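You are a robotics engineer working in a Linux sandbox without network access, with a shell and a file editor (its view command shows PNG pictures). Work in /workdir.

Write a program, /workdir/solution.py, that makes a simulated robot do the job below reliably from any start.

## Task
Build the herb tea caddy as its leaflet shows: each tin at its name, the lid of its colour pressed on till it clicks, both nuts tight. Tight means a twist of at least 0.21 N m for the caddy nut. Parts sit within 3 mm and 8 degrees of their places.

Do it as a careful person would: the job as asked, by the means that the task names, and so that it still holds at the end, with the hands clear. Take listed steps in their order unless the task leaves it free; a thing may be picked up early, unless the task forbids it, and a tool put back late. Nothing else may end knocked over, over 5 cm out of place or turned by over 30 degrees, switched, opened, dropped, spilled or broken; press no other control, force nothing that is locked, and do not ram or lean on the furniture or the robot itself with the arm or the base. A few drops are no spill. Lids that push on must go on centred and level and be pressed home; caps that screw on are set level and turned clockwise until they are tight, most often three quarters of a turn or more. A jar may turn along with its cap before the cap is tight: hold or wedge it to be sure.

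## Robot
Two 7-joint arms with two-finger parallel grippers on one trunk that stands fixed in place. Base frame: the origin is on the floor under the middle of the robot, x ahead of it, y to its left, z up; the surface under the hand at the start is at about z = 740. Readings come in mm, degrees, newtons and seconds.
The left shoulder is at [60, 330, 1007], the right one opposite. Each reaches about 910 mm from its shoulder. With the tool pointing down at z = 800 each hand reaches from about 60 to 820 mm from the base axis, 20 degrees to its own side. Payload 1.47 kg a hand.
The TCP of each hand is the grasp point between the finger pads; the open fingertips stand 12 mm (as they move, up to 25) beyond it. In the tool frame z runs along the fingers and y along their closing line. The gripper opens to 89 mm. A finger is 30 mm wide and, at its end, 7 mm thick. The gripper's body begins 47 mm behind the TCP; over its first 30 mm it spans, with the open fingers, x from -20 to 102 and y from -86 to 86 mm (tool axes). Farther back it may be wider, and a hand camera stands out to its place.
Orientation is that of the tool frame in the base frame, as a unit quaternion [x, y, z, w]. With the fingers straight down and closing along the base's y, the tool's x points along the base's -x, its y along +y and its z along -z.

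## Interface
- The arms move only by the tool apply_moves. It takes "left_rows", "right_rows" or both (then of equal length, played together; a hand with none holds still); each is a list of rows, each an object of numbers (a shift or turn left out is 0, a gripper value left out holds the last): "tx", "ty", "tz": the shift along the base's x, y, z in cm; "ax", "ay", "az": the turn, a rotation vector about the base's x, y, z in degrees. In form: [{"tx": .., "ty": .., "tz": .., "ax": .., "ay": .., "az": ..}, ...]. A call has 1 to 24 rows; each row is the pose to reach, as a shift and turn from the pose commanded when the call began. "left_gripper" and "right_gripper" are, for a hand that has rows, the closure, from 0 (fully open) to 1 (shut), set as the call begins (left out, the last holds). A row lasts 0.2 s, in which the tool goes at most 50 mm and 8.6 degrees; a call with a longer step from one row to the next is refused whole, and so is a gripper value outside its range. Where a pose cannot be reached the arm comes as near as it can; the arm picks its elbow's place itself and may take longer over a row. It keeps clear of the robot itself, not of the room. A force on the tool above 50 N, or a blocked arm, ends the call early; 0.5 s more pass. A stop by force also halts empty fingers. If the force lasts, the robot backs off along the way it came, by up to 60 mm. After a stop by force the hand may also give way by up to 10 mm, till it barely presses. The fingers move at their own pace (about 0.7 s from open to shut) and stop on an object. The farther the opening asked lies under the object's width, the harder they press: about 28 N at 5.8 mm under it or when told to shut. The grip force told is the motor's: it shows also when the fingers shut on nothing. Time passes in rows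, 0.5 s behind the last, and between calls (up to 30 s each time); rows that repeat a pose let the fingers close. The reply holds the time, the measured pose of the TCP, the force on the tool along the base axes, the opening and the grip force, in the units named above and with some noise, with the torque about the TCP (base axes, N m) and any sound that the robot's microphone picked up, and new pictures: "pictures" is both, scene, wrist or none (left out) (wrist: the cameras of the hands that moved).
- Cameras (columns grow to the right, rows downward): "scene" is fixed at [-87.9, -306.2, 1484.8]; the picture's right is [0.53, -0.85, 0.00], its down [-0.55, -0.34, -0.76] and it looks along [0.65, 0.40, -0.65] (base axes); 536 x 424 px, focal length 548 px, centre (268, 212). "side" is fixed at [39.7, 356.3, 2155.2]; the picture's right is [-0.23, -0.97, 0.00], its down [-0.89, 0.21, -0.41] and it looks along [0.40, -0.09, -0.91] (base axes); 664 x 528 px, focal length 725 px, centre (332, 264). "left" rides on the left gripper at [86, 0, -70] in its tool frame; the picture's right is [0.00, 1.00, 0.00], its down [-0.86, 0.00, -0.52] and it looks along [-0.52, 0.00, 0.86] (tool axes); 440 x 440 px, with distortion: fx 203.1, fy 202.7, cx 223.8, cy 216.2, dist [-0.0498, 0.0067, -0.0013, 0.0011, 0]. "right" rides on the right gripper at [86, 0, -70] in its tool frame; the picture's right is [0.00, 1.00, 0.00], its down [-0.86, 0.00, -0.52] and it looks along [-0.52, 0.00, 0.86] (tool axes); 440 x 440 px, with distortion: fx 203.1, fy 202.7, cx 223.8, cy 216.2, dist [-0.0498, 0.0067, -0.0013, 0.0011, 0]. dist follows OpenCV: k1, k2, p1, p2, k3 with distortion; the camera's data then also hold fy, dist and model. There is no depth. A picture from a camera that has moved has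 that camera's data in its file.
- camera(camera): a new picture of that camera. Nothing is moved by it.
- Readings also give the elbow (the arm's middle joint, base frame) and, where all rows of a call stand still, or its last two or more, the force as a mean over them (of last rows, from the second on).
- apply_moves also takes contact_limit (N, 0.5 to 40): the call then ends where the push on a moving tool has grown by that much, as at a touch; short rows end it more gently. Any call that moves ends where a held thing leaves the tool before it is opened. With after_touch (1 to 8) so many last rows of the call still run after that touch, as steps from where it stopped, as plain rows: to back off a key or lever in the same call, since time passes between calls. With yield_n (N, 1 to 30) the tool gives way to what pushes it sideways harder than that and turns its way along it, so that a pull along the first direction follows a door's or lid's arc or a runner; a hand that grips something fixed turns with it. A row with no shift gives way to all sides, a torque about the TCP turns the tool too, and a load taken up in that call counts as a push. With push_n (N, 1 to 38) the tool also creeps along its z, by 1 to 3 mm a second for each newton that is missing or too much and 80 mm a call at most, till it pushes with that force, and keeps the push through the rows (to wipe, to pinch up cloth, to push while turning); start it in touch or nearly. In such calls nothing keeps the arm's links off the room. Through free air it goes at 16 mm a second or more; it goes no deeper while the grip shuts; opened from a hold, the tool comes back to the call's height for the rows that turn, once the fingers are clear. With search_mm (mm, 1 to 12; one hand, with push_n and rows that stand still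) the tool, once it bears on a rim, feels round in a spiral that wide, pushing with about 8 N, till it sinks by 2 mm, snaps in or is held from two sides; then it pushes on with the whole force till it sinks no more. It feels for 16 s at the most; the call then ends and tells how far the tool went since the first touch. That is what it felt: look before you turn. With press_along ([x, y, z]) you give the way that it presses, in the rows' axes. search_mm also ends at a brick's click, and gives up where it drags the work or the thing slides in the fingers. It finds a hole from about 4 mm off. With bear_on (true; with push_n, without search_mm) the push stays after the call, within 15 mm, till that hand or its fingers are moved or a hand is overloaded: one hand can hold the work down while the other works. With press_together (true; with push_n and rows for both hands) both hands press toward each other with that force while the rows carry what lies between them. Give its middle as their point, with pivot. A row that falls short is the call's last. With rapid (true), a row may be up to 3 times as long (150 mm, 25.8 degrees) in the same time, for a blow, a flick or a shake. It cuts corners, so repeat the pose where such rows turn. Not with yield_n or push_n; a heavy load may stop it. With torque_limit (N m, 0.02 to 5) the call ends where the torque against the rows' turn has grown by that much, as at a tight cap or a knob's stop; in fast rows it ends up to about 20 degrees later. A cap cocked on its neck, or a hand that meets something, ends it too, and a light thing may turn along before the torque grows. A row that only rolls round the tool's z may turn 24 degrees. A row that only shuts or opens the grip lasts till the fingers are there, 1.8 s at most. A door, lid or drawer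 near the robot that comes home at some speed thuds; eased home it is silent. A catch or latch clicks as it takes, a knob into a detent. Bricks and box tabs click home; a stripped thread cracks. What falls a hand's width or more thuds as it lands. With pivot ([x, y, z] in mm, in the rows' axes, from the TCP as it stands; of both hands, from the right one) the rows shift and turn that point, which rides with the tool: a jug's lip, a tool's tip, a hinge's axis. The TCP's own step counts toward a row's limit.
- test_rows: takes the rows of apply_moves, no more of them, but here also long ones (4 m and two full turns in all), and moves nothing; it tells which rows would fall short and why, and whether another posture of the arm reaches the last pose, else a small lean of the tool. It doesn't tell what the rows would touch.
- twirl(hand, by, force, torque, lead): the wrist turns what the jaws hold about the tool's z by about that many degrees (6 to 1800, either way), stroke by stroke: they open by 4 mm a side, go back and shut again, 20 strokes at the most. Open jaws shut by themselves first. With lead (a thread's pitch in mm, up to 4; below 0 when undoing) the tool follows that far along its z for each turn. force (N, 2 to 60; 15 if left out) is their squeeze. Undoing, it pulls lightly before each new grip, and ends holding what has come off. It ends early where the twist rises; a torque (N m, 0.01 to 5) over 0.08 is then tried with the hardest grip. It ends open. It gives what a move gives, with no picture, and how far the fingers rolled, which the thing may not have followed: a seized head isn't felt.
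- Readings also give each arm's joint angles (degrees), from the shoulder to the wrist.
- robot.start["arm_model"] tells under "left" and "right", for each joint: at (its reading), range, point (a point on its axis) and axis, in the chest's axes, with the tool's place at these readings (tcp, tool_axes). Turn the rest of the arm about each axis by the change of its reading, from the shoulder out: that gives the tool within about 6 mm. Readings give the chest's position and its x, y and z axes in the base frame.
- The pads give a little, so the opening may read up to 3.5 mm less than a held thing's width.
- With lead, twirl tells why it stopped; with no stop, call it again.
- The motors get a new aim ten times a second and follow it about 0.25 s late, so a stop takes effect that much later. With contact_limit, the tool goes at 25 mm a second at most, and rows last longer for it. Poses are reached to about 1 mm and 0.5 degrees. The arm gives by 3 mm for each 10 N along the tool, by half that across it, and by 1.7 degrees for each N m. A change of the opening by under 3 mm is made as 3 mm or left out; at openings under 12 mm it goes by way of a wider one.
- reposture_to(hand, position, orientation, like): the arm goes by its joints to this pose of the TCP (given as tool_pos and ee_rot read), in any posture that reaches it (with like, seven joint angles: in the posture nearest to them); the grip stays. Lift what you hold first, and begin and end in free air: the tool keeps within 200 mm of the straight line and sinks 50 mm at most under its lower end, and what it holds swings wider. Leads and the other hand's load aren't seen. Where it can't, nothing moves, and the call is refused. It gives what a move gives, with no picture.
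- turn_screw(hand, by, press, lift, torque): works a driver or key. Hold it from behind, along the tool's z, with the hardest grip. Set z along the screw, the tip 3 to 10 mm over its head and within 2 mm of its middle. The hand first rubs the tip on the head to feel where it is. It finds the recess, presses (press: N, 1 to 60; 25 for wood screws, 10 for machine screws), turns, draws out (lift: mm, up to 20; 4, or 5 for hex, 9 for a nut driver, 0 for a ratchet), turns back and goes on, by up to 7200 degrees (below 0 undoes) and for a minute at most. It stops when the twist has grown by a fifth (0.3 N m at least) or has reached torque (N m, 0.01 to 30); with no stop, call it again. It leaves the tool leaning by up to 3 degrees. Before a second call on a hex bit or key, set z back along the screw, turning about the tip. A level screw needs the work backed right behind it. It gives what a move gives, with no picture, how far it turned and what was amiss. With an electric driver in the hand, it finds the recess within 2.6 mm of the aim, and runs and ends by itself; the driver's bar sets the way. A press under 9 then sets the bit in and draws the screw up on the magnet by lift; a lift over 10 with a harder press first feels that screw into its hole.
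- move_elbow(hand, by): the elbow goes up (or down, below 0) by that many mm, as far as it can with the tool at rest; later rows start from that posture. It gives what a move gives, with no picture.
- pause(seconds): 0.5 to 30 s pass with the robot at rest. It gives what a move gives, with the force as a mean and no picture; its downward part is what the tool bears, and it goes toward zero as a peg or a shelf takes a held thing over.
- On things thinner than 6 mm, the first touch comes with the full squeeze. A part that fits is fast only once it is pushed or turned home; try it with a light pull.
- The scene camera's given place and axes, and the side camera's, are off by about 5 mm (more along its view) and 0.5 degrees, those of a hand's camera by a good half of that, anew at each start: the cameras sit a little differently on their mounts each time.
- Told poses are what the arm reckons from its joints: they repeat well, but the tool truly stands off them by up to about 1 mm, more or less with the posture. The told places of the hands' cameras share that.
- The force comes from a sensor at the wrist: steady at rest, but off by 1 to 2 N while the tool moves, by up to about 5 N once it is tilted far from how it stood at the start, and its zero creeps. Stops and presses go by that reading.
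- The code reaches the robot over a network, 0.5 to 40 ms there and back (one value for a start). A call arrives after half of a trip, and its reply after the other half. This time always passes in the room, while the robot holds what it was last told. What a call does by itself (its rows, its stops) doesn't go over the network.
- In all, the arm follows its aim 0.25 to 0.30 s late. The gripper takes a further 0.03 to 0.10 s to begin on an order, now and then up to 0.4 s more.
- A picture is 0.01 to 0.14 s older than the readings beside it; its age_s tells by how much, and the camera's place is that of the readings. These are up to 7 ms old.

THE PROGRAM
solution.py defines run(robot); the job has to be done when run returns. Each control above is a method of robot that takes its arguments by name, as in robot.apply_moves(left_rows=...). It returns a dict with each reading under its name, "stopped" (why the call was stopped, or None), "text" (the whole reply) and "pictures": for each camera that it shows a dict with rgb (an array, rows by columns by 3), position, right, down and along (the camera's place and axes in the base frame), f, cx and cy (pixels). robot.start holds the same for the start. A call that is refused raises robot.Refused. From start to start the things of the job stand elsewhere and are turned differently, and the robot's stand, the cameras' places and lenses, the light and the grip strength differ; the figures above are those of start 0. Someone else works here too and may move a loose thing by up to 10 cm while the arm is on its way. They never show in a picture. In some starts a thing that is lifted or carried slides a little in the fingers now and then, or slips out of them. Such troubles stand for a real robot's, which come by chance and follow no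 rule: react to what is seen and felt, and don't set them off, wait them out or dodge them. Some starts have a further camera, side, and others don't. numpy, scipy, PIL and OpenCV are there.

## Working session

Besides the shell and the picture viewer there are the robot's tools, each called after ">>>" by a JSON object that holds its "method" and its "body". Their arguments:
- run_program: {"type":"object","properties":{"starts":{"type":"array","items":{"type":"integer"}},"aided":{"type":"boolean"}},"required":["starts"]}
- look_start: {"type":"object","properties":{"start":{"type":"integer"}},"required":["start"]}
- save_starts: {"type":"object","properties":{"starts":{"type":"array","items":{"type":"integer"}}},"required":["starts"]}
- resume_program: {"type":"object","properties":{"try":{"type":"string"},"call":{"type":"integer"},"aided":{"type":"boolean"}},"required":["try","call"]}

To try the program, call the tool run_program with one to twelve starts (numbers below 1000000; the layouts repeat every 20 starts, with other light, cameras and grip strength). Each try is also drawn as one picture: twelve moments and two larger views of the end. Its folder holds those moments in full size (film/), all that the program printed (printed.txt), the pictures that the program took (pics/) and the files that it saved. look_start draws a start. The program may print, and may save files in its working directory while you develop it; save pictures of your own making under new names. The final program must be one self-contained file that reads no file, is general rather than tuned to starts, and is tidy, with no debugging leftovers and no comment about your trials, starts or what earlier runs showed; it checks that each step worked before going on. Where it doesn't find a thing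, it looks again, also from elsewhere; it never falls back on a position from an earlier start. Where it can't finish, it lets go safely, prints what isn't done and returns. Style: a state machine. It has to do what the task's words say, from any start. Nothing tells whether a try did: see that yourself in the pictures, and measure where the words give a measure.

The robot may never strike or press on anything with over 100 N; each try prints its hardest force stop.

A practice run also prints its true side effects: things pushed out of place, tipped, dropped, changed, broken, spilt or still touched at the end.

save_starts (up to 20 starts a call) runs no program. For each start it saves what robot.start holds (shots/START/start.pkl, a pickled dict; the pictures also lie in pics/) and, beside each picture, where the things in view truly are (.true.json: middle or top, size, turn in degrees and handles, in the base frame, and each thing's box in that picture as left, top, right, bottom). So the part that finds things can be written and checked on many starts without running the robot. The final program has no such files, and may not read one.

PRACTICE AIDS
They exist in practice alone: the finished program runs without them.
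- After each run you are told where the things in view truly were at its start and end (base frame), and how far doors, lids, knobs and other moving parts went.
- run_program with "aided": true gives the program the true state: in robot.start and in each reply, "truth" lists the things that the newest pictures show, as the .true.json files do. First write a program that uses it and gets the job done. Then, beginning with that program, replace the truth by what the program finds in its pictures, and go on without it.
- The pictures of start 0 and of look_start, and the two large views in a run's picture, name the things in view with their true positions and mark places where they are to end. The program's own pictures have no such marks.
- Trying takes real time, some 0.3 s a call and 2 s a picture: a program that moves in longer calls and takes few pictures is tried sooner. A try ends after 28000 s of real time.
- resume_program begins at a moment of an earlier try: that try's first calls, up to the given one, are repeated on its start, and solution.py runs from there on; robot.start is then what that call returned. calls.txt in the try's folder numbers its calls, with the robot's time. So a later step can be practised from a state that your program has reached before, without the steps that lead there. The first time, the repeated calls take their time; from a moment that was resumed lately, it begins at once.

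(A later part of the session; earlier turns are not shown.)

```bash
cd /workdir && cat src/p3_vision.py
```

```text
# ---------------------------------------------------------------- pictures

# Middle hue, half range of hues, least and greatest saturation.
COLOURS = {"pink": (340, 24, 0.13, 0.85), "green": (110, 38, 0.25, 1.1),
           "yellow": (50, 14, 0.44, 1.1), "orange": (22, 14, 0.50, 1.1),
           "purple": (274, 26, 0.22, 1.1), "blue": (223, 19, 0.30, 1.1),
           "wood": (25, 14, 0.33, 1.1), "pale": (40, 12, 0.20, 0.80),
           "brass": (48, 16, 0.25, 1.1), "tinted": (0, 360, 0.27, 1.1),
           "mat": (160, 55, 0.07, 0.36), "plain": (0, 360, -1.0, 0.30),
           "ground": (0, 360, -1.0, 0.42)}


def ramp(value, width):
    return np.clip(0.5 + value / width, 0, 1)


def sample(image, pixels, method=cv2.INTER_LINEAR):
    grid = np.asarray(pixels, np.float32)
    return cv2.remap(image, grid if grid.ndim == 3 else grid[:, None], None, method)


class Camera:
    """A hand camera: its lens, its place on the tool and its colour balance."""

    def __init__(self, picture, tool):
        axes = Rotation.from_matrix(np.array([picture["right"], picture["down"], picture["along"]], float).T)
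        self.mount = tool.inverse() @ Pose(picture["position"], axes.as_matrix())
        self.focal = np.array([picture["f"], picture.get("fy", picture["f"])])
        self.centre = np.array([picture["cx"], picture["cy"]])
        self.dist = np.array(picture.get("dist", [0] * 5), float)
        self.rows, self.columns = picture["rgb"].shape[:2]
        grid = np.stack(np.meshgrid(np.arange(0, self.columns, 4), np.arange(0, self.rows, 4)), -1)
        flat = cv2.undistortPoints((grid.reshape(-1, 1, 2) + 1.5 - self.centre) / self.focal,
                                   np.eye(3), self.dist)[:, 0]
        self.rays = np.column_stack([flat, np.ones(len(flat))])
        self.balance = np.ones(3, np.float32)

    def take_balance(self, pictures):
        """Make the brighter of the greyish surfaces in these pictures neutral."""
        pixels = np.vstack([cv2.blur(p, (5, 5))[:self.rows * 3 // 4:3, ::3].reshape(-1, 3) for p in pictures])
        top, low = pixels.max(1).astype(float), pixels.min(1)
        grey = (top - low < 0.25 * top) & (top > 50) & (top < 240)
        if grey.sum() > 200:
            pixels = pixels[grey & (top >= np.median(top[grey]))].astype(np.float32)
            self.balance = 1 / np.median(pixels / pixels.mean(1, keepdims=True), axis=0)

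    def project(self, local):
        depth = local[..., 2]
        x, y = (local[..., i] / np.maximum(depth, 1.0) for i in (0, 1))
        k1, k2, p1, p2, k3 = self.dist
        r = np.minimum(x * x + y * y, 9.0)
        bent = np.stack([x * k + 2 * p1 * x * y + p2 * (r + 2 * x * x),
                         y * k + p1 * (r + 2 * y * y) + 2 * p2 * x * y], -1)
        return np.where(depth[..., None] > 15, np.clip(bent * self.focal + self.centre, -99, 999), -99)


class View:
    """A picture of a hand camera, with the tool's pose and the solids of its fingers."""

    def __init__(self, camera, rgb, tool, fingers):
        self.camera, self.rgb, self.tool, self.fingers = camera, rgb, tool, fingers
        self.image = cv2.GaussianBlur(self.rgb.astype(np.float32), (0, 0), 0.7)
        self.maps = {}

    @property
    def pose(self):
        return self.tool @ self.camera.mount

    def project(self, points):
        return self.camera.project(self.pose.into(points))

    def colour(self, name):
        """How much each pixel has this colour, from 0 to 1."""
        if "hsv" not in self.maps:
            smooth = cv2.GaussianBlur(self.image, (0, 0), 0.7) * self.camera.balance
            self.maps["hsv"] = cv2.split(cv2.cvtColor(smooth + 3, cv2.COLOR_RGB2HSV))
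        if name not in self.maps:
            hue, saturation, value = self.maps["hsv"]
            middle, half, least, most = COLOURS[name]
            self.maps[name] = (ramp(half - np.abs(wrap(hue - middle)), 8) * ramp(value - 24, 12)
                               * ramp(saturation - least, 0.08) * ramp(most - saturation, 0.08))
        return self.maps[name]

    def hidden(self, points, things, margin=2.0):
        eye = self.pose.p
        local, lens = self.tool.into(points), self.camera.mount.p
        return np.any([s.hides(lens, local, 0.8) for s in self.fingers]
                      + [t.hides(eye, points, margin) for t in things], axis=0)

    def shows(self, points, thing, others):
        """Which of these points of the thing can be seen."""
        u = self.project(points)
        seen = (u > 5).all(1) & (u < np.subtract(self.rgb.shape[1::-1], 6)).all(1)
        if seen.any():
            inside = points[seen]
            ahead = inside + unit(self.pose.p - inside) * 1.5
            hidden = self.hidden(ahead, others, 0.0) | self.hidden(ahead + (ahead - inside) * 5, others)
            seen[seen] = ~(hidden | thing.hides(self.pose.p, inside, -0.6))
        return seen

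    def open_pixels(self, things):
        """1 where the picture shows neither the hand nor any of the things."""
        camera, far = self.camera, self.pose.out(self.camera.rays * 2000)
        if "hand" not in self.maps:
            self.maps["hand"] = self.hidden(far, [])
        for thing in things:
            if thing.pose not in self.maps:
                self.maps[thing.pose] = thing.hides(self.pose.p, far, 1.0)
        clear = ~np.any([self.maps[key] for key in ["hand"] + [t.pose for t in things]], axis=0)
        clear = clear.reshape(-1, math.ceil(camera.columns / 4)).astype(np.float32)
        return cv2.resize(clear, (camera.columns, camera.rows))

    def edges(self, marks, reach):
        """Look across each mark for the edge, up to reach pixels off.

        Gives the pixels found, the directions across the marks and where an edge was there.
        """
        u = self.project(marks[:, :3])
        along = unit(self.project(marks[:, :3] + marks[:, 3:6] * 0.5) - u)
        across = along[:, ::-1] * [-1, 1]
        steps = np.arange(-reach - 2.5, reach + 2.51, 0.25)
        grid = u[:, None] + steps[:, None] * across[:, None]
        profile = sum(sample(self.image, grid + k * along[:, None], cv2.INTER_CUBIC)
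                      for k in (-1.2, 0, 1.2)) / 3
        white = profile.min(2)
        strength = np.where(marks[:, 6:] > 0, white[:, 8:-8] - (white[:, :-16] + white[:, 16:]) / 2,
                            np.linalg.norm(profile[:, 10:-6] - profile[:, 6:-10], axis=2))
        left, middle, right = strength[:, :-2], strength[:, 1:-1], strength[:, 2:]
        offsets = steps[9:-9]
        merit = np.where((middle >= left) & (middle > right), middle, 0)
        best = np.argmax(merit * np.exp(-0.8 * (offsets / reach) ** 2), axis=1)
        a, b, c = (v[np.arange(len(best)), best] for v in (left, middle, right))
        offset = offsets[best] + np.clip(0.125 * (a - c) / (a - 2 * b + c - 1e-6), -0.2, 0.2)
        return u + offset[:, None] * across, across, merit[np.arange(len(best)), best] > 6


# ---------------------------------------------------------------- fitting shapes to pictures

# How far a pose may be off: three shifts in mm, then three turns in degrees.
LOOSE = (20, 20, 10, 10, 10, 10)
STANDING = (20, 20, 5, 0.1, 0.1, 10)
RESTING = (20, 20, 3, 0.5, 0.5, 10)
SEATED = (10, 10, 0.3, 0.3, 0.3, 3)
SLIDING = (20, 20, 0.02, 0.01, 0.01, 10)
HELD_OUT = (3, 3, 3, 4, 4, 4)
HELD_ASKEW = (2, 1, 3, 12, 4, 2)
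HELD_FAST = (0.5, 0.2, 0.5, 0.1, 0.3, 0.1)
HELD_LOOSELY = (0.7, 0.2, 4, 0.1, 2, 0.1)
HELD_LEVEL = (0.05, 0.05, 4, 0.05, 0.05, 0.05)
COARSE, FINE = (6, 4, 3, 2, 1.5), (3, 2, 1.5, 1.5)
# The merits from which a thing counts as found, no other views are taken and no other pose is tried.
FOUND, LIKELY, SURE = 0.18, 0.3, 0.42


def visible_marks(thing, view, others):
    marks = thing.shape.edges(thing.pose.into(view.pose.p))
    marks = np.hstack([thing.pose.out(marks[:, :3]), marks[:, 3:6] @ thing.pose.R.T, marks[:, 6:]])
    return marks[view.shows(marks[:, :3], thing, others)]


def fit(things, views, others, slack, reaches=FINE, axes=np.eye(3), camera=None):
    """Move the things, within the slack along these axes, till their edges match the views.

    With camera, that camera's place on its tool is adjusted along with them.
    """
    count = 6 * len(things)
    spread = np.array(list(slack) * len(things) + ([3, 3, 3, 0.5, 0.5, 0.5] if camera else []), float)
    moved = np.zeros(len(spread))
    for reach in reaches:
        slopes, misses = [], []
        for k, thing in enumerate(things):
            rest = list(others) + things[:k] + things[k + 1:]
            for view in views:
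                marks = visible_marks(thing, view, rest)
                if len(marks) < 4:
                    continue
                found, across, good = view.edges(marks, reach)
                points, found, across = marks[good, :3], found[good], across[good]
                now = view.project(points)
                pull = np.stack([((view.project(points + d * 0.1) - now) * across).sum(1) * 10
                                 for d in np.eye(3)], 1)
                slope = np.zeros((len(points), len(spread)))
                turn = np.radians(np.cross(points - thing.pose.p, pull))
                slope[:, 6 * k:6 * k + 6] = np.hstack([pull @ axes, turn @ axes])
                if view.camera is camera:
                    eye = view.pose
                    turn = np.radians(np.cross(points - eye.p, pull))
                    slope[:, count:] = -np.hstack([pull @ eye.R, turn @ eye.R])
                slopes.append(slope)
                misses.append(((found - now) * across).sum(1))
        if not slopes:
            return
        slope, miss, step = np.vstack(slopes), np.concatenate(misses), 0 * moved
        for scale in (reach, reach / 2, reach / 4, reach / 4):
            weighted = slope.T / (1 + ((miss - slope @ step) / scale) ** 2) / max(1, reach / 2) ** 2
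            step = np.linalg.solve(weighted @ slope + np.diag(spread ** -2),
                                   weighted @ miss - moved / spread ** 2)
        moved += step
        for thing, part in zip(things, step.reshape(-1, 6)):
            turn = rot(axes @ part[3:])
            if thing.shape.round:
                turn = swing(thing.pose.z, turn @ thing.pose.z)
            thing.pose = thing.pose.turned(turn).shifted(axes @ part[:3])
        if camera:
            camera.mount = camera.mount @ Pose(step[-6:-3], rot(step[-3:]))


def evidence(thing, views, others):
    """The share of its edges and of its colours that show where the thing is thought to be.

    The edges along each of its axes are counted apart, so that the many long ones cannot make up for the ends.
    """
    hits, counts, spots = np.zeros(3), np.zeros(3), {}
    for view in views:
        marks = visible_marks(thing, view, others)
        if len(marks) < 4:
            continue
        found, _, good = view.edges(marks, 2.5)
        good &= np.linalg.norm(found - view.project(marks[:, :3]), axis=1) < 1.0
        ways = np.abs(marks[:, 3:6] @ thing.pose.R).argmax(1)
        hits += np.bincount(ways[good], minlength=3)
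        counts += np.bincount(ways, minlength=3)
        for colour, points in thing.shape.spots:
            points = thing.pose.out(points)
            points = points[view.shows(points, thing, others)]
            if len(points):
                spots.setdefault(colour, []).append(sample(view.colour(colour), view.project(points)))
    chief = thing.shape.spots[0][0]
    shares = [np.vstack(values).mean() if colour == chief else 0.3 + 0.7 * np.vstack(values).mean()
              for colour, values in spots.items()]
    if not shares:
        return 0.0, 0.0
    weights = np.sqrt(counts)
    edges = np.prod(((hits + 0.5) / (counts + 2)) ** (weights / weights.sum()))
    return edges, math.prod(shares) ** (1 / len(shares))


def merit(thing, views, others):
    edges, colours = evidence(thing, views, others)
    return edges * colours


def calibrate(camera, things, views, slack):
    """Find the camera's true place on its tool by the things in these views, from several first guesses."""
    mount, poses, results = camera.mount, [thing.pose for thing in things], []
    own = [view for view in views if view.camera is camera]
    for shift in [0 * UP] + [spin(a)[:, 0] * (9 if a % 60 else 4.5) for a in range(0, 360, 30)]:
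        camera.mount, trials = mount.shifted(shift), list(map(Thing.at, things, poses))
        for reaches in ((8, 6, 4, 3), (3, 2, 1.5)):
            fit(trials, views, [], slack, reaches, camera=camera)
        results.append((sum(evidence(trial, own, [])[0] for trial in trials), camera.mount, trials))
    _, camera.mount, trials = max(results, key=first_item)
    fit(trials, views, [], slack, camera=camera)
    for thing, trial in zip(things, trials):
        thing.pose = trial.pose


def shows_underside(part, view, others):
    """Whether the upper face of a lid or a nut has the dark ring of its underside, and is not smooth."""
    body = part.shape.solids[0]
    face = part.pose.shifted(-part.pose.z * 2 * body.half[2] * (part.tilt > 90))
    rings = np.array([face.out(ring(body.half[0] - inward, 0, 24)[:, :3]) for inward in range(8, 0, -1)])
    seen = view.shows(rings[-1], part, others)
    if seen.sum() < 16:
        return part.tilt > 90
    light = sample(view.image, view.project(rings))[:, seen].sum(2) + 1
    return np.percentile((np.minimum.accumulate(light) / light).min(0), 20) < 0.73


def slots_filled(divider, views):
    """How much of the divider's colour the views show where its slots should be."""
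    points = divider.pose.out(divider.shape.slots)
    return np.mean([sample(view.colour("pale"), view.project(points)) for view in views])


def poses_near(thing, flips):
    """Other poses from which a fit may come out better."""
    pose, foot = thing.pose, thing.pose.out(-UP * thing.shape.height)
    ways = [spin(heading(pose.y) + a)[:, 0] for a in range(0, 360, 90)]
    poses = [pose.shifted(way * 7) for way in ways]
    if thing.shape.round and thing.tilt < 45:
        poses += [pose.turned(swing(pose.z, UP), about) for about in (foot, pose.p)]
        poses += [pose.turned(rot(way * 10), foot) for way in ways]
    if not thing.shape.round and thing.tilt > 45:
        poses += [pose.turned(rot(pose.x * s * 10), about) for s in SIGNS for about in (foot, pose.p)]
    return poses + [thing.flipped] * flips


class Search:
    """Views laid over each other on level planes, to find a thing by its outline and colours.

    A thing that may have fallen can lean, and lie the other way up or at the table's very edge.
    """

    def __init__(self, thing, views, others, low, high, fallen):
        self.thing, self.shape, self.views, self.others = thing, thing.shape, views, others
        self.cell = max(3.0, self.shape.radius / 40)
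        self.open = [view.open_pixels(others) for view in views]
        self.ground = np.stack(np.meshgrid(*(np.arange(a, b, self.cell) for a, b in zip(low, high))), -1)
        self.planes, self.fallen = {}, fallen
        self.enough = 1.5 * SURE if fallen else SURE
        self.table = self.table_top()

    def table_top(self):
        """1 within the outline of the largest stretches of bare table or mat."""
        bare = cv2.morphologyEx(np.uint8(self.plane("ground", TABLE) > 0.5), cv2.MORPH_OPEN, np.ones((5, 5)))
        outlines = cv2.findContours(bare, cv2.RETR_EXTERNAL, cv2.CHAIN_APPROX_SIMPLE)[0]
        large = [line for line in outlines if cv2.contourArea(line) > 0.3 * max(map(cv2.contourArea, outlines))]
        top = np.zeros_like(bare)
        if large:
            cv2.fillConvexPoly(top, cv2.convexHull(np.vstack(large)), 1)
        return (cv2.dilate if self.fallen else cv2.erode)(top, np.ones([1 + 2 * round(18 / self.cell)] * 2))

    def plane(self, colour, z):
        """How much of the colour the views show at this height, as a mean over those that see it."""
        if (colour, z) not in self.planes:
            points = np.dstack([self.ground, np.full(self.ground.shape[:2], z)]).astype(np.float32)
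            total = looks = 0
            for view, clear in zip(self.views, self.open):
                u = view.project(points)
                total = total + sample(view.colour(colour) * clear, u)
                looks = looks + sample(0.7 * clear + 0.3 * view.open_pixels([]), u)
            self.planes[colour, z] = total / (looks + 0.3)
        return self.planes[colour, z]

    def match(self, lie):
        """For each place on the ground, how well the shape fits there when it lies so."""
        cells = math.ceil((self.shape.radius + 12) / self.cell)
        steps = np.arange(-cells, cells + 1) * self.cell
        patch = np.stack(np.meshgrid(steps, steps, [0.0]), -1)[:, :, 0]
        cues, scores = {}, []
        for colour, solid in self.shape.paint:
            cues.setdefault((colour, round(lie.out(solid.pose.p)[2])), []).append(solid)
        for (colour, z), solids in cues.items():
            gap = np.min([s.distance(lie.into(patch + UP * z)) for s in solids], axis=0)
            inside, halo = gap < 0.3, (gap > self.cell) & (gap < self.cell + 8)
            if inside.sum() > 20:
                side = np.round(np.arctan2(*np.gradient(gap)) * 2 / math.pi).astype(int) % 4
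                halo = halo / (1 + np.bincount(side[halo], minlength=4)[side])
                kernel = (inside / inside.sum() - halo / halo.sum()).astype(np.float32)
                scores.append(cv2.filter2D(self.plane(colour, z), -1, kernel, borderType=cv2.BORDER_CONSTANT))
        return scores[0] * np.mean([0.3 + 0.7 * score.clip(0) for score in scores[1:]] or [1.0], axis=0)

    def guesses(self, rest, floor):
        """The likeliest poses of the shape in one of its ways to lie."""
        turn, period, _ = rest
        lift = floor - (self.shape.skin @ rot(turn).T)[:, 2].min()
        step = min(20.0, 200 * self.cell / self.shape.radius)
        lie = Pose(UP * lift + rot(turn)[:, 2] * LEVEL * self.shape.height / 2, rot(turn))
        lies = [Pose(R=spin(yaw)) @ lie for yaw in np.linspace(0, period, max(1, round(period / step)), endpoint=False)]
        scores = np.array([self.match(lie) for lie in lies]) * self.table
        least = max(0.04, 0.45 * scores.max())
        for _ in range(3):
            k, row, column = np.unravel_index(np.argmax(scores), scores.shape)
            if scores[k, row, column] < least:
                return
            place = self.ground[row, column]
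            yield lies[k].shifted([*place, 0])
            scores[:, np.linalg.norm(self.ground - place, axis=2) < 0.6 * self.shape.radius] = 0

    def possible(self, thing):
        """Whether it would lie on the table there, neither in the air nor within a part."""
        if not sample(self.table, [(thing.middle[:2] - self.ground[0, 0]) / self.cell], cv2.INTER_NEAREST):
            return False
        borne = thing.bottom < TABLE + 28 or any(thing.clearance(other, 9.0) < 8 for other in self.others)
        if self.shape.width and not (borne and thing.bottom > TABLE - 12):
            return False
        share, most = (0.5, 0.2) if self.shape.round else (0.75, 0.02)
        core = thing.middle + share * (thing.surface()[0] - thing.middle)
        return all((other.distance(core) < 0).mean() < most for other in self.others if other.shape.width)

    def tried(self, starts, slack):
        """The merit and the pose of the best fit from these starts."""
        first = self.thing.at(starts[0])
        views = [view for view in self.views if len(visible_marks(first, view, self.others)) > 12]
        best = (0.0, None)
        for start in starts:
            trial = self.thing.at(start)
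            fit([trial], views, self.others, slack, COARSE)
            score = merit(trial, views, self.others)
            if score > best[0] and self.possible(trial):
                best = (score, trial.pose)
        return best

    def best(self, floor):
        """The merit and the pose of the best fit on a floor of about that height."""
        best = (0.0, None)
        for rest in self.shape.rests:
            turn, _, lean = rest
            lean = max(lean, 15 * self.fallen)
            slack = LOOSE if lean else RESTING if self.shape.width else STANDING
            found = (0.0, None)
            for pose in self.guesses(rest, floor):
                middle, axes = self.thing.at(pose).middle, (pose.x, pose.y)[:1 + (self.shape.round or self.fallen)]
                starts = [pose] + [pose.turned(rot(axis * s * lean)) for axis in axes for s in SIGNS if lean]
                if self.shape.width and not self.shape.round:
                    starts += [pose.shifted(pose.x * s * 9) for s in SIGNS]
                if turn == ON_END:
                    starts = [pose.turned(spin(a), middle) for a in range(0, 360, 45)]
                    starts += [start.shifted(start.z * self.shape.height / 4) for start in starts]
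                elif turn != UPRIGHT and self.shape.width:
                    starts += [start.turned(spin(180), middle) for start in starts]
                found = max(found, self.tried(starts, slack), key=first_item)
            while found[1]:
                best = max(best, found, key=first_item)
                flips = bool(self.shape.width) and (turn != UPRIGHT or self.fallen and self.shape.round)
                again = self.tried(poses_near(self.thing.at(found[1]), flips), slack)
                found = again if again[0] > found[0] + 0.02 else (0.0, None)
            if best[0] > self.enough and self.thing.at(best[1]).tilt < 30:
                break
        return best
```

```bash
cd /workdir && cat src/p4_motion.py; cat dev/shim.py
```

```text
# ---------------------------------------------------------------- arms

class Trouble(Exception):
    """A step did not go as planned."""


class Lost(Trouble):
    """The part does not lie as it was thought to."""


class Link:
    """The robot and its newest readings."""

    def __init__(self, robot):
        self.robot, self.reply = robot, robot.start

    def ask(self, control, **arguments):
        try:
            return getattr(self.robot, control)(**arguments)
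        except self.robot.Refused as refusal:
            raise Trouble(f"{control} was refused: {refusal}") from None

    def act(self, control, **arguments):
        self.reply = self.ask(control, **arguments)
        return self.reply


class Arm:
    """An arm with its hand and camera.

    held is the part in its fingers, hold that part's pose and width its width there. aim is the commanded
    pose, from which the rows of a move count, and rest the force that the wrist reads in free air.
    """

    WRIST, WRIST_OFFSET, STRETCH = 247.0, 76.0, 644.0
    ROWS = 22
    GIVE = 0.5

    def __init__(self, link, name):
        self.link, self.name, self.side = link, name, 1 if name == "left" else -1
        self.shoulder = link.reply["chest position"] + np.array([60.0, 330.0 * self.side, 0.0])
        pictures = link.reply["pictures"]
        if name not in pictures:
            pictures = link.ask("camera", camera=name)["pictures"]
        self.camera = Camera(pictures[name], self.pose)
        self.held = self.hold = self.width = None
        self.fell_short = False
        self.aim, self.rest = self.pose, self.reading("force")

    def reading(self, key):
        return np.array(self.link.reply[f"{self.name}_{key}"], float)

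    @property
    def pose(self):
        return Pose(self.reading("tool_pos"), Rotation.from_quat(self.reading("ee_rot")).as_matrix())

    @property
    def gap(self):
        return float(self.reading("finger_gap"))

    @property
    def square(self):
        """Whether the held part lies flat between the fingers."""
        return self.held.shape.round or self.gap < self.width + 2

    @property
    def load(self):
        return self.reading("force") - self.rest

    @property
    def cramped(self):
        """Whether the upper arm leans back, the wrist is bent over or a joint that rolls is far from its middle."""
        angles = self.reading("joint angles")
        return (self.fell_short or angles[1] < -20 or (angles[5] < 0 and self.pose.z[2] < -0.7)
                or (np.abs(angles[[0, 2, 4]]) > (120, 120, 150)).any())

    def look(self):
        picture = self.link.ask("camera", camera=self.name)["pictures"][self.name]
        return View(self.camera, picture["rgb"], self.pose, gripper_solids(self.gap)[:-2])

    def radial(self, point):
        return unit((point - self.shoulder) * LEVEL)

    def leaning(self, point, lean):
        """The direction that leans so far from straight down, away from the shoulder."""
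        return self.radial(point) * math.sin(math.radians(lean)) - UP * math.cos(math.radians(lean))

    def posed(self, point, way, twist):
        """The tool at this point with its fingers that way. The wrist's stop lies at twist 0 and 360."""
        return Pose(point, swing(-UP, way) @ downward(heading(point - self.shoulder) + twist))

    def twist(self, pose):
        return (heading(swing(pose.z, -UP) @ -pose.x) - heading(pose.p - self.shoulder)) % 360

    def slack(self, pose):
        """How much farther the arm could stretch at this pose."""
        wrist = pose.p - self.WRIST * pose.z - self.shoulder
        return self.STRETCH - norm(wrist - self.WRIST_OFFSET * unit(wrist - pose.z * (wrist @ pose.z)))

    def reaches(self, pose):
        return (self.slack(pose) > 0 and abs(self.twist(pose) - 180) < 150
                and norm((pose.p - self.shoulder) * LEVEL) > 230)

    def drawn_in(self, pose):
        """The pose, brought toward the shoulder as far as it takes to reach it."""
        return pose.shifted(self.radial(pose.p) * min(0.0, 1.2 * self.slack(pose)))

    def path(self, start, goal):
        """The poses of a straight move that does not take the wrist across its stop."""
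        first, last = self.twist(start), self.twist(goal)
        if abs(first - 180) > 150:
            wrist = 180 + self.side * self.reading("joint angles")[6]
            first = wrist + wrap(first - wrist)
        turn = rotvec(swing(start.z, goal.z))

        def between(share):
            return self.posed(start.p + (goal.p - start.p) * share, rot(turn * share) @ start.z,
                              first + (last - first) * share)

        shares = np.linspace(0, 1, 17)
        rows = np.cumsum([0] + [1e-6 + max(norm(b.p - a.p) / 40, norm(rotvec(b.R @ a.R.T)) / 7)
                                for a, b in itertools.pairwise(map(between, shares))])
        steps = np.linspace(0, rows[-1], 1 + math.ceil(rows[-1]))
        return [between(share) for share in np.interp(steps[1:], rows, shares)]

    def rows(self, poses):
        steps = [[*(pose.p - self.aim.p) / 10, *rotvec(pose.R @ self.aim.R.T)] for pose in poses]
        return [dict(zip(("tx", "ty", "tz", "ax", "ay", "az"), map(float, step))) for step in steps]

    def play(self, poses, gap=None, free=False, **options):
        """Move through the poses. Tells whether a limit given in the options ended the move.

        A move that ends in free air shows where the aim truly lies and what the wrist reads unloaded.
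        """
        if gap is not None:
            options[f"{self.name}_gripper"] = float(np.clip(1 - gap / FULL_GAP, 0, 1))
        for first in range(0, len(poses), self.ROWS):
            way = [self.aim] + poses[first:first + self.ROWS]
            stopped = self.link.act("apply_moves", **{f"{self.name}_rows": self.rows(way[1:])}, **options)["stopped"]
            self.aim, pose = way[-1], self.pose
            if stopped:
                passed = [a.toward(b, k / 8) for a, b in itertools.pairwise(way) for k in range(9)]
                self.aim = pose if "the measured one" in stopped else min(passed, key=pose.apart)
            elif free:
                self.aim = self.aim.toward(pose, 0.25 if self.aim.apart(pose) < 2 else 1.0)
                self.rest = self.reading("force")
            elif "push_n" in options:
                self.aim = self.aim.at_height(pose.p[2] - self.GIVE * self.load[2])
            if self.held:
                self.held.pose = pose @ self.hold
                if gap is None and self.gap < self.width - 5:
                    raise Trouble(f"the {self.held.name} left the fingers")
            if stopped and ("asked" in stopped or "search_mm" in options):
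                return True
            if stopped:
                raise Trouble(stopped)
        return False

    def move(self, goal, gap=None):
        """Go straight to a goal in free air."""
        for _ in range(3):
            self.play(self.path(self.aim, goal) + [goal], gap, free=True)
            if self.pose.apart(goal) < 2:
                return
        if self.pose.apart(goal) > 6:
            self.fell_short = True
            raise Trouble(f"the {self.name} arm fell short")

    def unfold(self):
        """Go from the parking place to a posture in which all joints have room, if there is a way."""
        ready = self.posed(self.shoulder + [520, 0, 0], -UP, 180)
        with contextlib.suppress(Trouble):
            self.link.act("move_elbow", hand=self.name, by=300)
            self.link.act("reposture_to", hand=self.name, position=ready.p.tolist(), like=[0, 20, 0, 95, 0, 65, 0],
                          orientation=Rotation.from_matrix(ready.R).as_quat().tolist())
        self.aim, self.fell_short = self.pose, False

    def withdraw(self, way, far):
        """Draw the hand that way into free air, gently at first."""
        self.play([self.aim.shifted(way * min(far, d)) for d in (4, 10, 20, 35, 52, far, far)], free=True)

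    def feel(self, goal, limit, step=2.5):
        """Go slowly toward the goal. Tells whether a touch ended the move."""
        count = math.ceil(self.aim.apart(goal) / step + 0.01)
        return self.play([self.aim.toward(goal, (k + 1) / count) for k in range(count)], contact_limit=limit)

    def bear_down(self, poses, push, **options):
        """Go through the poses at whatever height keeps up the push."""
        self.play([pose.at_height(self.aim.p[2]) for pose in poses], push_n=push, press_along=[0, 0, -1], **options)

    def grip(self, gap):
        """Set the opening and wait till the fingers stand still."""
        self.play([self.aim] * 2, gap)
        for _ in range(2):
            if abs(self.gap - gap) < 3.5 or self.reading("finger_force") > 12:
                return
            self.play([self.aim] * 3, gap)

    def wrench(self, torque):
        """Turn what lies between the fingers a little. Tells whether it has withstood the torque."""
        text = self.link.act("twirl", hand=self.name, by=20, force=40, torque=torque)["text"]
        self.aim = self.pose
        return "rose to the torque" in text


# ================= development shim =================
import pickle, time, traceback
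np.set_printoptions(suppress=True, precision=1, linewidth=200)
DEV = dict(calls=0, pics=0, log=[], job=None, t0=time.process_time())
def ps(P, tool=False):
    return '[%.1f %.1f %.1f|%.1f/%.1f]' % (*P.p, heading(P.x), 180 - angle(P.z, UP) if tool else angle(P.z, UP))
_ask = Link.ask
def ask(self, control, **a):
    DEV['calls'] += 1
    r = _ask(self, control, **a)
    if control == 'camera':
        DEV['pics'] += 1; DEV['truth'] = r.get('truth')
        if DEV['pics'] == 1: print('TRUTH', str(DEV['truth'])[:300], list(r))
        return r
    if 'left_tool_pos' in r:
        n = a.get('hand') or ('left' if 'left_rows' in a else 'right')
        extra = [l for l in r['text'].split('\n') if not l.startswith(('clock', 'left_', 'right_', 'chest', 'left j', 'right j'))]
        extra = '|'.join(extra).replace("the force on the tool changed by as much as was asked; the commanded pose now lies on the row's line, as far along as the tool got", 'TOUCH')
        P = Pose(r[n + '_tool_pos'], Rotation.from_quat(r[n + '_ee_rot']).as_matrix())
        J = np.array(r[n + '_joint angles']); DEV['J'] = np.maximum(DEV.get('J', 0), np.abs(J))
        if np.abs(J[[0, 2, 4, 6]]).max() > 160 or control == 'reposture_to': extra += ' J%s' % J.round()
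        opts = {k: (round(v, 2) if isinstance(v, float) else v) for k, v in a.items() if not k.endswith('_rows') and k != 'press_along'}
        print('      #%d %s n%d %s -> %s F%s T%.2f g%.1f/%.0f %s' % (DEV['calls'], n[0], len(a.get(n + '_rows', ())), opts or '', ps(P, True), r[n + '_force'], r[n + '_wrist_torque'][2], r[n + '_finger_gap'], r[n + '_finger_force'], extra[:260]))
    return r
Link.ask = ask
_look = Arm.look
def look(self):
    v = _look(self); v.index = DEV['pics']; v.gap = self.gap
    DEV['log'].append(dict(kind='view', index=v.index, call=DEV['calls'], arm=self.name, tool=(v.tool.p, v.tool.R), gap=self.gap, truth=DEV['truth'], held=self.held and (self.held.name, self.hold.p, self.hold.R), state=DEV.get('states', [0])[-1], rgb=cv2.imencode('.png', v.rgb)[1]))
    return v
Arm.look = look
def snap(tag):
    j = DEV['job']; sc = j.scene
    T = [(t.name, t.pose.p, t.pose.R) for t in (sc.box, sc.leaflet, *sc.parts, *sc.mats) if t.pose]
    cams = {a.name: dict(mount=(a.camera.mount.p, a.camera.mount.R), focal=a.camera.focal, centre=a.camera.centre, dist=a.camera.dist, balance=a.camera.balance) for a in (j.left, j.right)}
    DEV['log'].append(dict(kind='snap', tag=tag, pics=DEV['pics'], call=DEV['calls'], things=T, cams=cams, part=j.part.name))
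_refit = Scene.refit
def refit(self, thing, views, slack, starts=(), axes=np.eye(3), enough=SURE, least=FOUND):
    before = thing.pose
    DEV['log'].append(dict(kind='refit', name=thing.name, before=(before.p, before.R), views=[v.index for v in views], slack=slack, axes=axes))
    ok = _refit(self, thing, views, slack, starts, axes, enough, least)
    e, c = evidence(thing, views[-1:], self.others(thing))
    print('    refit %s v%d(%d) %s e%.2f c%.2f d%s r%s -> %s' % (thing.name, views[-1].index, len(views), 'ok' if ok else 'FAIL', e, c, (thing.pose.p - before.p) @ axes, rotvec(thing.pose.R @ before.R.T) @ axes, ps(thing.pose)))
    snap('refit ' + thing.name)
    return oracle(thing, before, ok, views[-1], self.others(thing))
NAMES = {'herb caddy box': 'box', 'chamomile tin': 'yellow tin', 'mint tin': 'green tin', 'horchata tin': 'pink tin', 'aniseed tin': 'blue tin', 'guayusa tin': 'purple tin', 'verbena tin': 'orange tin', 'caddy handle': 'handle'}
def entries(t):
    if isinstance(t, dict):
        return [t] if 'centre' in t else [e for v in t.values() for e in entries(v)]
    return [e for v in t for e in entries(v)] if isinstance(t, (list, tuple)) else []
def oracle(thing, before, ok, view, others):
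    n = thing.name.replace('first ', '').replace('second ', '')
    E = [e for e in entries(DEV.get('truth')) if NAMES.get(e['name'], e['name'].replace('tin lid', 'lid')) == n]
    if not E: return ok
    q = min(E, key=lambda e: norm(e['centre'] - thing.middle)); c = np.array(q['centre'], float)
    if n == 'box':
        DEV['bias'] = (thing.pose.p - c - UP * 15) if ok and norm(thing.pose.p - c - UP * 15) < 4 else DEV.get('bias', 0)
        print('        true box d%s yaw%.1f' % (thing.pose.p - c - UP * 15, wrap(heading(thing.pose.x) - q['yaw'], 180))); return ok
    d = thing.middle - c; dt = thing.tilt - q['tilt']
    dy = 0 if thing.shape.round else wrap(heading(thing.pose.x) - q['yaw'], 180)
    bad = not ok or norm(d * LEVEL) > 3.2 or abs(d[2]) > 3 or abs(dt) > 4
    print('        true %s d%s tilt%.0f(%d) yaw%.1f %s' % (n, d, dt, q['tilt'], dy, 'MISS' if bad else ''))
    if not (ORACLE and bad) or q['tilt'] > 40 or norm(thing.at(before).middle - c) > 15: return ok
    DEV.setdefault('miss', []).append('%s/%s' % (n, DEV['states'][-1][0]))
    flat = swing(before.z, UP) @ before.R; flat = flat if thing.shape.round else spin(-wrap(heading(flat[:, 0]) - q['yaw'], 180)) @ flat
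    held = DEV['job'].arm.held is thing
    axes = [view.tool.y * s for s in SIGNS] if held else [spin(a)[:, 0] for a in range(0, 360, 15)]
    P = [Pose(c + R[:, 2] * thing.shape.height / 2, R) for R in (rot(a * q['tilt']) @ flat for a in axes)]
    thing.pose = max(P, key=lambda p: merit(thing.at(p), [view], others))
    return True
_grip = Arm.grip
def grip(self, gap):
    state = DEV.get('states', [[0]])[-1][0]
    if EXTRA == 1 and state in ('release', 'set_down') and gap > 0: self.look()
    _grip(self, gap)
    if EXTRA == 1 and state == 'pick' and gap == 0: self.look()
Arm.grip = grip
Scene.refit = refit
_find = Scene.find
def find(self, thing, views, *a):
    t = time.process_time(); ok = _find(self, thing, views, *a)
    print('    find %s %s' % (thing.name, 'e%.2f c%.2f ' % evidence(thing, views, self.others(thing)) + ps(thing.pose) if ok else 'NONE'), '%.0fs' % (time.process_time() - t))
    return ok
Scene.find = find
_flip = Scene.try_flipped
def try_flipped(self, part, views):
    trial, others, before = part.at(part.flipped), self.others(part), part.pose
    fit([trial], views, others, RESTING, COARSE)
    a, b = evidence(part, views, others), evidence(trial, views, others); _flip(self, part, views)
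    print('    flip? %s as is e%.2f c%.2f flipped e%.2f c%.2f %s' % (part.name, *a, *b, 'FLIPPED' if part.pose is not before else ''))
Scene.try_flipped = try_flipped
_plan = Planner.plan
def plan(self, part):
    t = time.process_time(); p = None
    if EXTRA == 2 and part.tilt > 45 and part.handling is TIN and not DEV['job'].visits[part, 'pick']: p = self.relay(part, end_grips(part))
    p = p or _plan(self, part)
    if not p: print('    plan %s NONE' % part.name); return p
    tool = part.pose @ p.grip
    print('    plan %s %s tool %s tw%.0f slack%.0f pitch%.0f gap%.0f spot %s %.1fs' % (part.name, p.arm.name, ps(tool, True), p.arm.twist(tool), p.arm.slack(tool), angle(p.grip.z, -UP), p.gap, p.spot and ps(p.spot), time.process_time() - t))
    return p
Planner.plan = plan
class Stop(BaseException): pass
def wrap_state(name):
    f = getattr(Job, name)
    def g(self):
        print('  %s: %s  (call %d, pic %d, clock %.0f, cpu %.0f)' % (name.upper(), self.part.name, DEV['calls'], DEV['pics'], self.link.reply['clock'], time.process_time() - DEV['t0']))
        DEV.setdefault('states', []).append((name, self.part.name))
        if name == 'choose' and STOP_AFTER and (STOP_AFTER == 'survey' or any(p.done and p.name == STOP_AFTER for p in self.scene.parts)): raise Stop
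        try:
            return f(self)
        except (ArithmeticError, AttributeError, TypeError, ValueError, LookupError) as e:
            print(traceback.format_exc()); DEV.setdefault('troubles', []).append(traceback.format_exc()[-200:]); raise Trouble('BUG')
        except Trouble as e:
            print('  !!TROUBLE', e); DEV.setdefault('troubles', []).append('%s/%s: %s' % (self.part.name, name, str(e)[:70])); raise
        finally:
            snap(name)
    g.__name__ = name
    setattr(Job, name, g)
if DROP:
    _carry = Job.carry
    def carry(self):
        part, arm = self.part, self.arm
        rng = DEV.setdefault('rng', np.random.default_rng(int(abs(self.scene.box.pose.p[1]) * 10 + self.scene.box.pose.p[0] * 1000)))
        if hasattr(part, 'dropped') or not any(w in part.name for w in DROP.split(',')): return _carry(self)
        part.dropped = True
        goal = self.plan.spot or self.scene.target(part)
        p = arm.aim.p + (goal.p - arm.aim.p) * LEVEL * max(0, rng.uniform(-0.6, 0.5)) + UP * 28
        p[0] = max(p[0], 540)
        way = arm.leaning(p, 0) + spin(rng.uniform(0, 360))[:, 0] * math.tan(math.radians(rng.uniform(15, 50))) + 0.2 * arm.radial(p)
        try: arm.move(arm.drawn_in(arm.posed(p, unit(way), arm.twist(arm.aim))))
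        except Trouble: pass
        print('   DROPPING', part.name, ps(part.pose)); DEV.setdefault('troubles', []).append('DROP')
        arm.held = None; arm.grip(FULL_GAP); arm.held = part
        raise Trouble('dropped')
    Job.carry = carry
if ORACLE or DROP:
    MOST_TROUBLES = 5
    _finish = Job.finish
    def finish(self):
        if self.part.done: return _finish(self)
        DEV.setdefault('skipped', []).append(self.part.name)
        for p in self.scene.parts:
            if p is self.part or p.tin is self.part: p.done, p.seat = True, None
        self.inspected = True
        return self.choose
    Job.finish = finish
for _n in STATES: wrap_state(_n)
_init = Job.__init__
def init(self, robot):
    _init(self, robot); DEV['job'] = self
    if ONLY:
        self.inspected = 'lid' not in ONLY
        for p in self.scene.parts: p.done = not any(w in p.name for w in ONLY.split(','))
Job.__init__ = init
_run = run
def run(robot):
    try:
        _run(robot)
    except Stop:
        pass
    except Exception:
        print(traceback.format_exc()); DEV.setdefault('troubles', []).append(traceback.format_exc()[-400:])
    pickle.dump(DEV['log'], open('log.pkl', 'wb'))
    j = DEV['job']
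    for a in (j.left, j.right):
        print('mount', a.name, a.camera.mount.p)
    print(' ' * 2600)
    print('J', DEV.get('J'), 'rss %d MB' % (__import__('resource').getrusage(0).ru_maxrss / 1024))
    print('SUMMARY calls %d pics %d clock %.0f cpu %.0f searches %d; skipped %s; miss %s; not done %s; troubles %s' % (DEV['calls'], DEV['pics'], j.link.reply['clock'], time.process_time() - DEV['t0'], sum(s[0] == 'search' for s in DEV['states']), DEV.get('skipped'), DEV.get('miss'), [p.name for p in j.scene.parts if not p.done][:3], DEV.get('troubles')))
```

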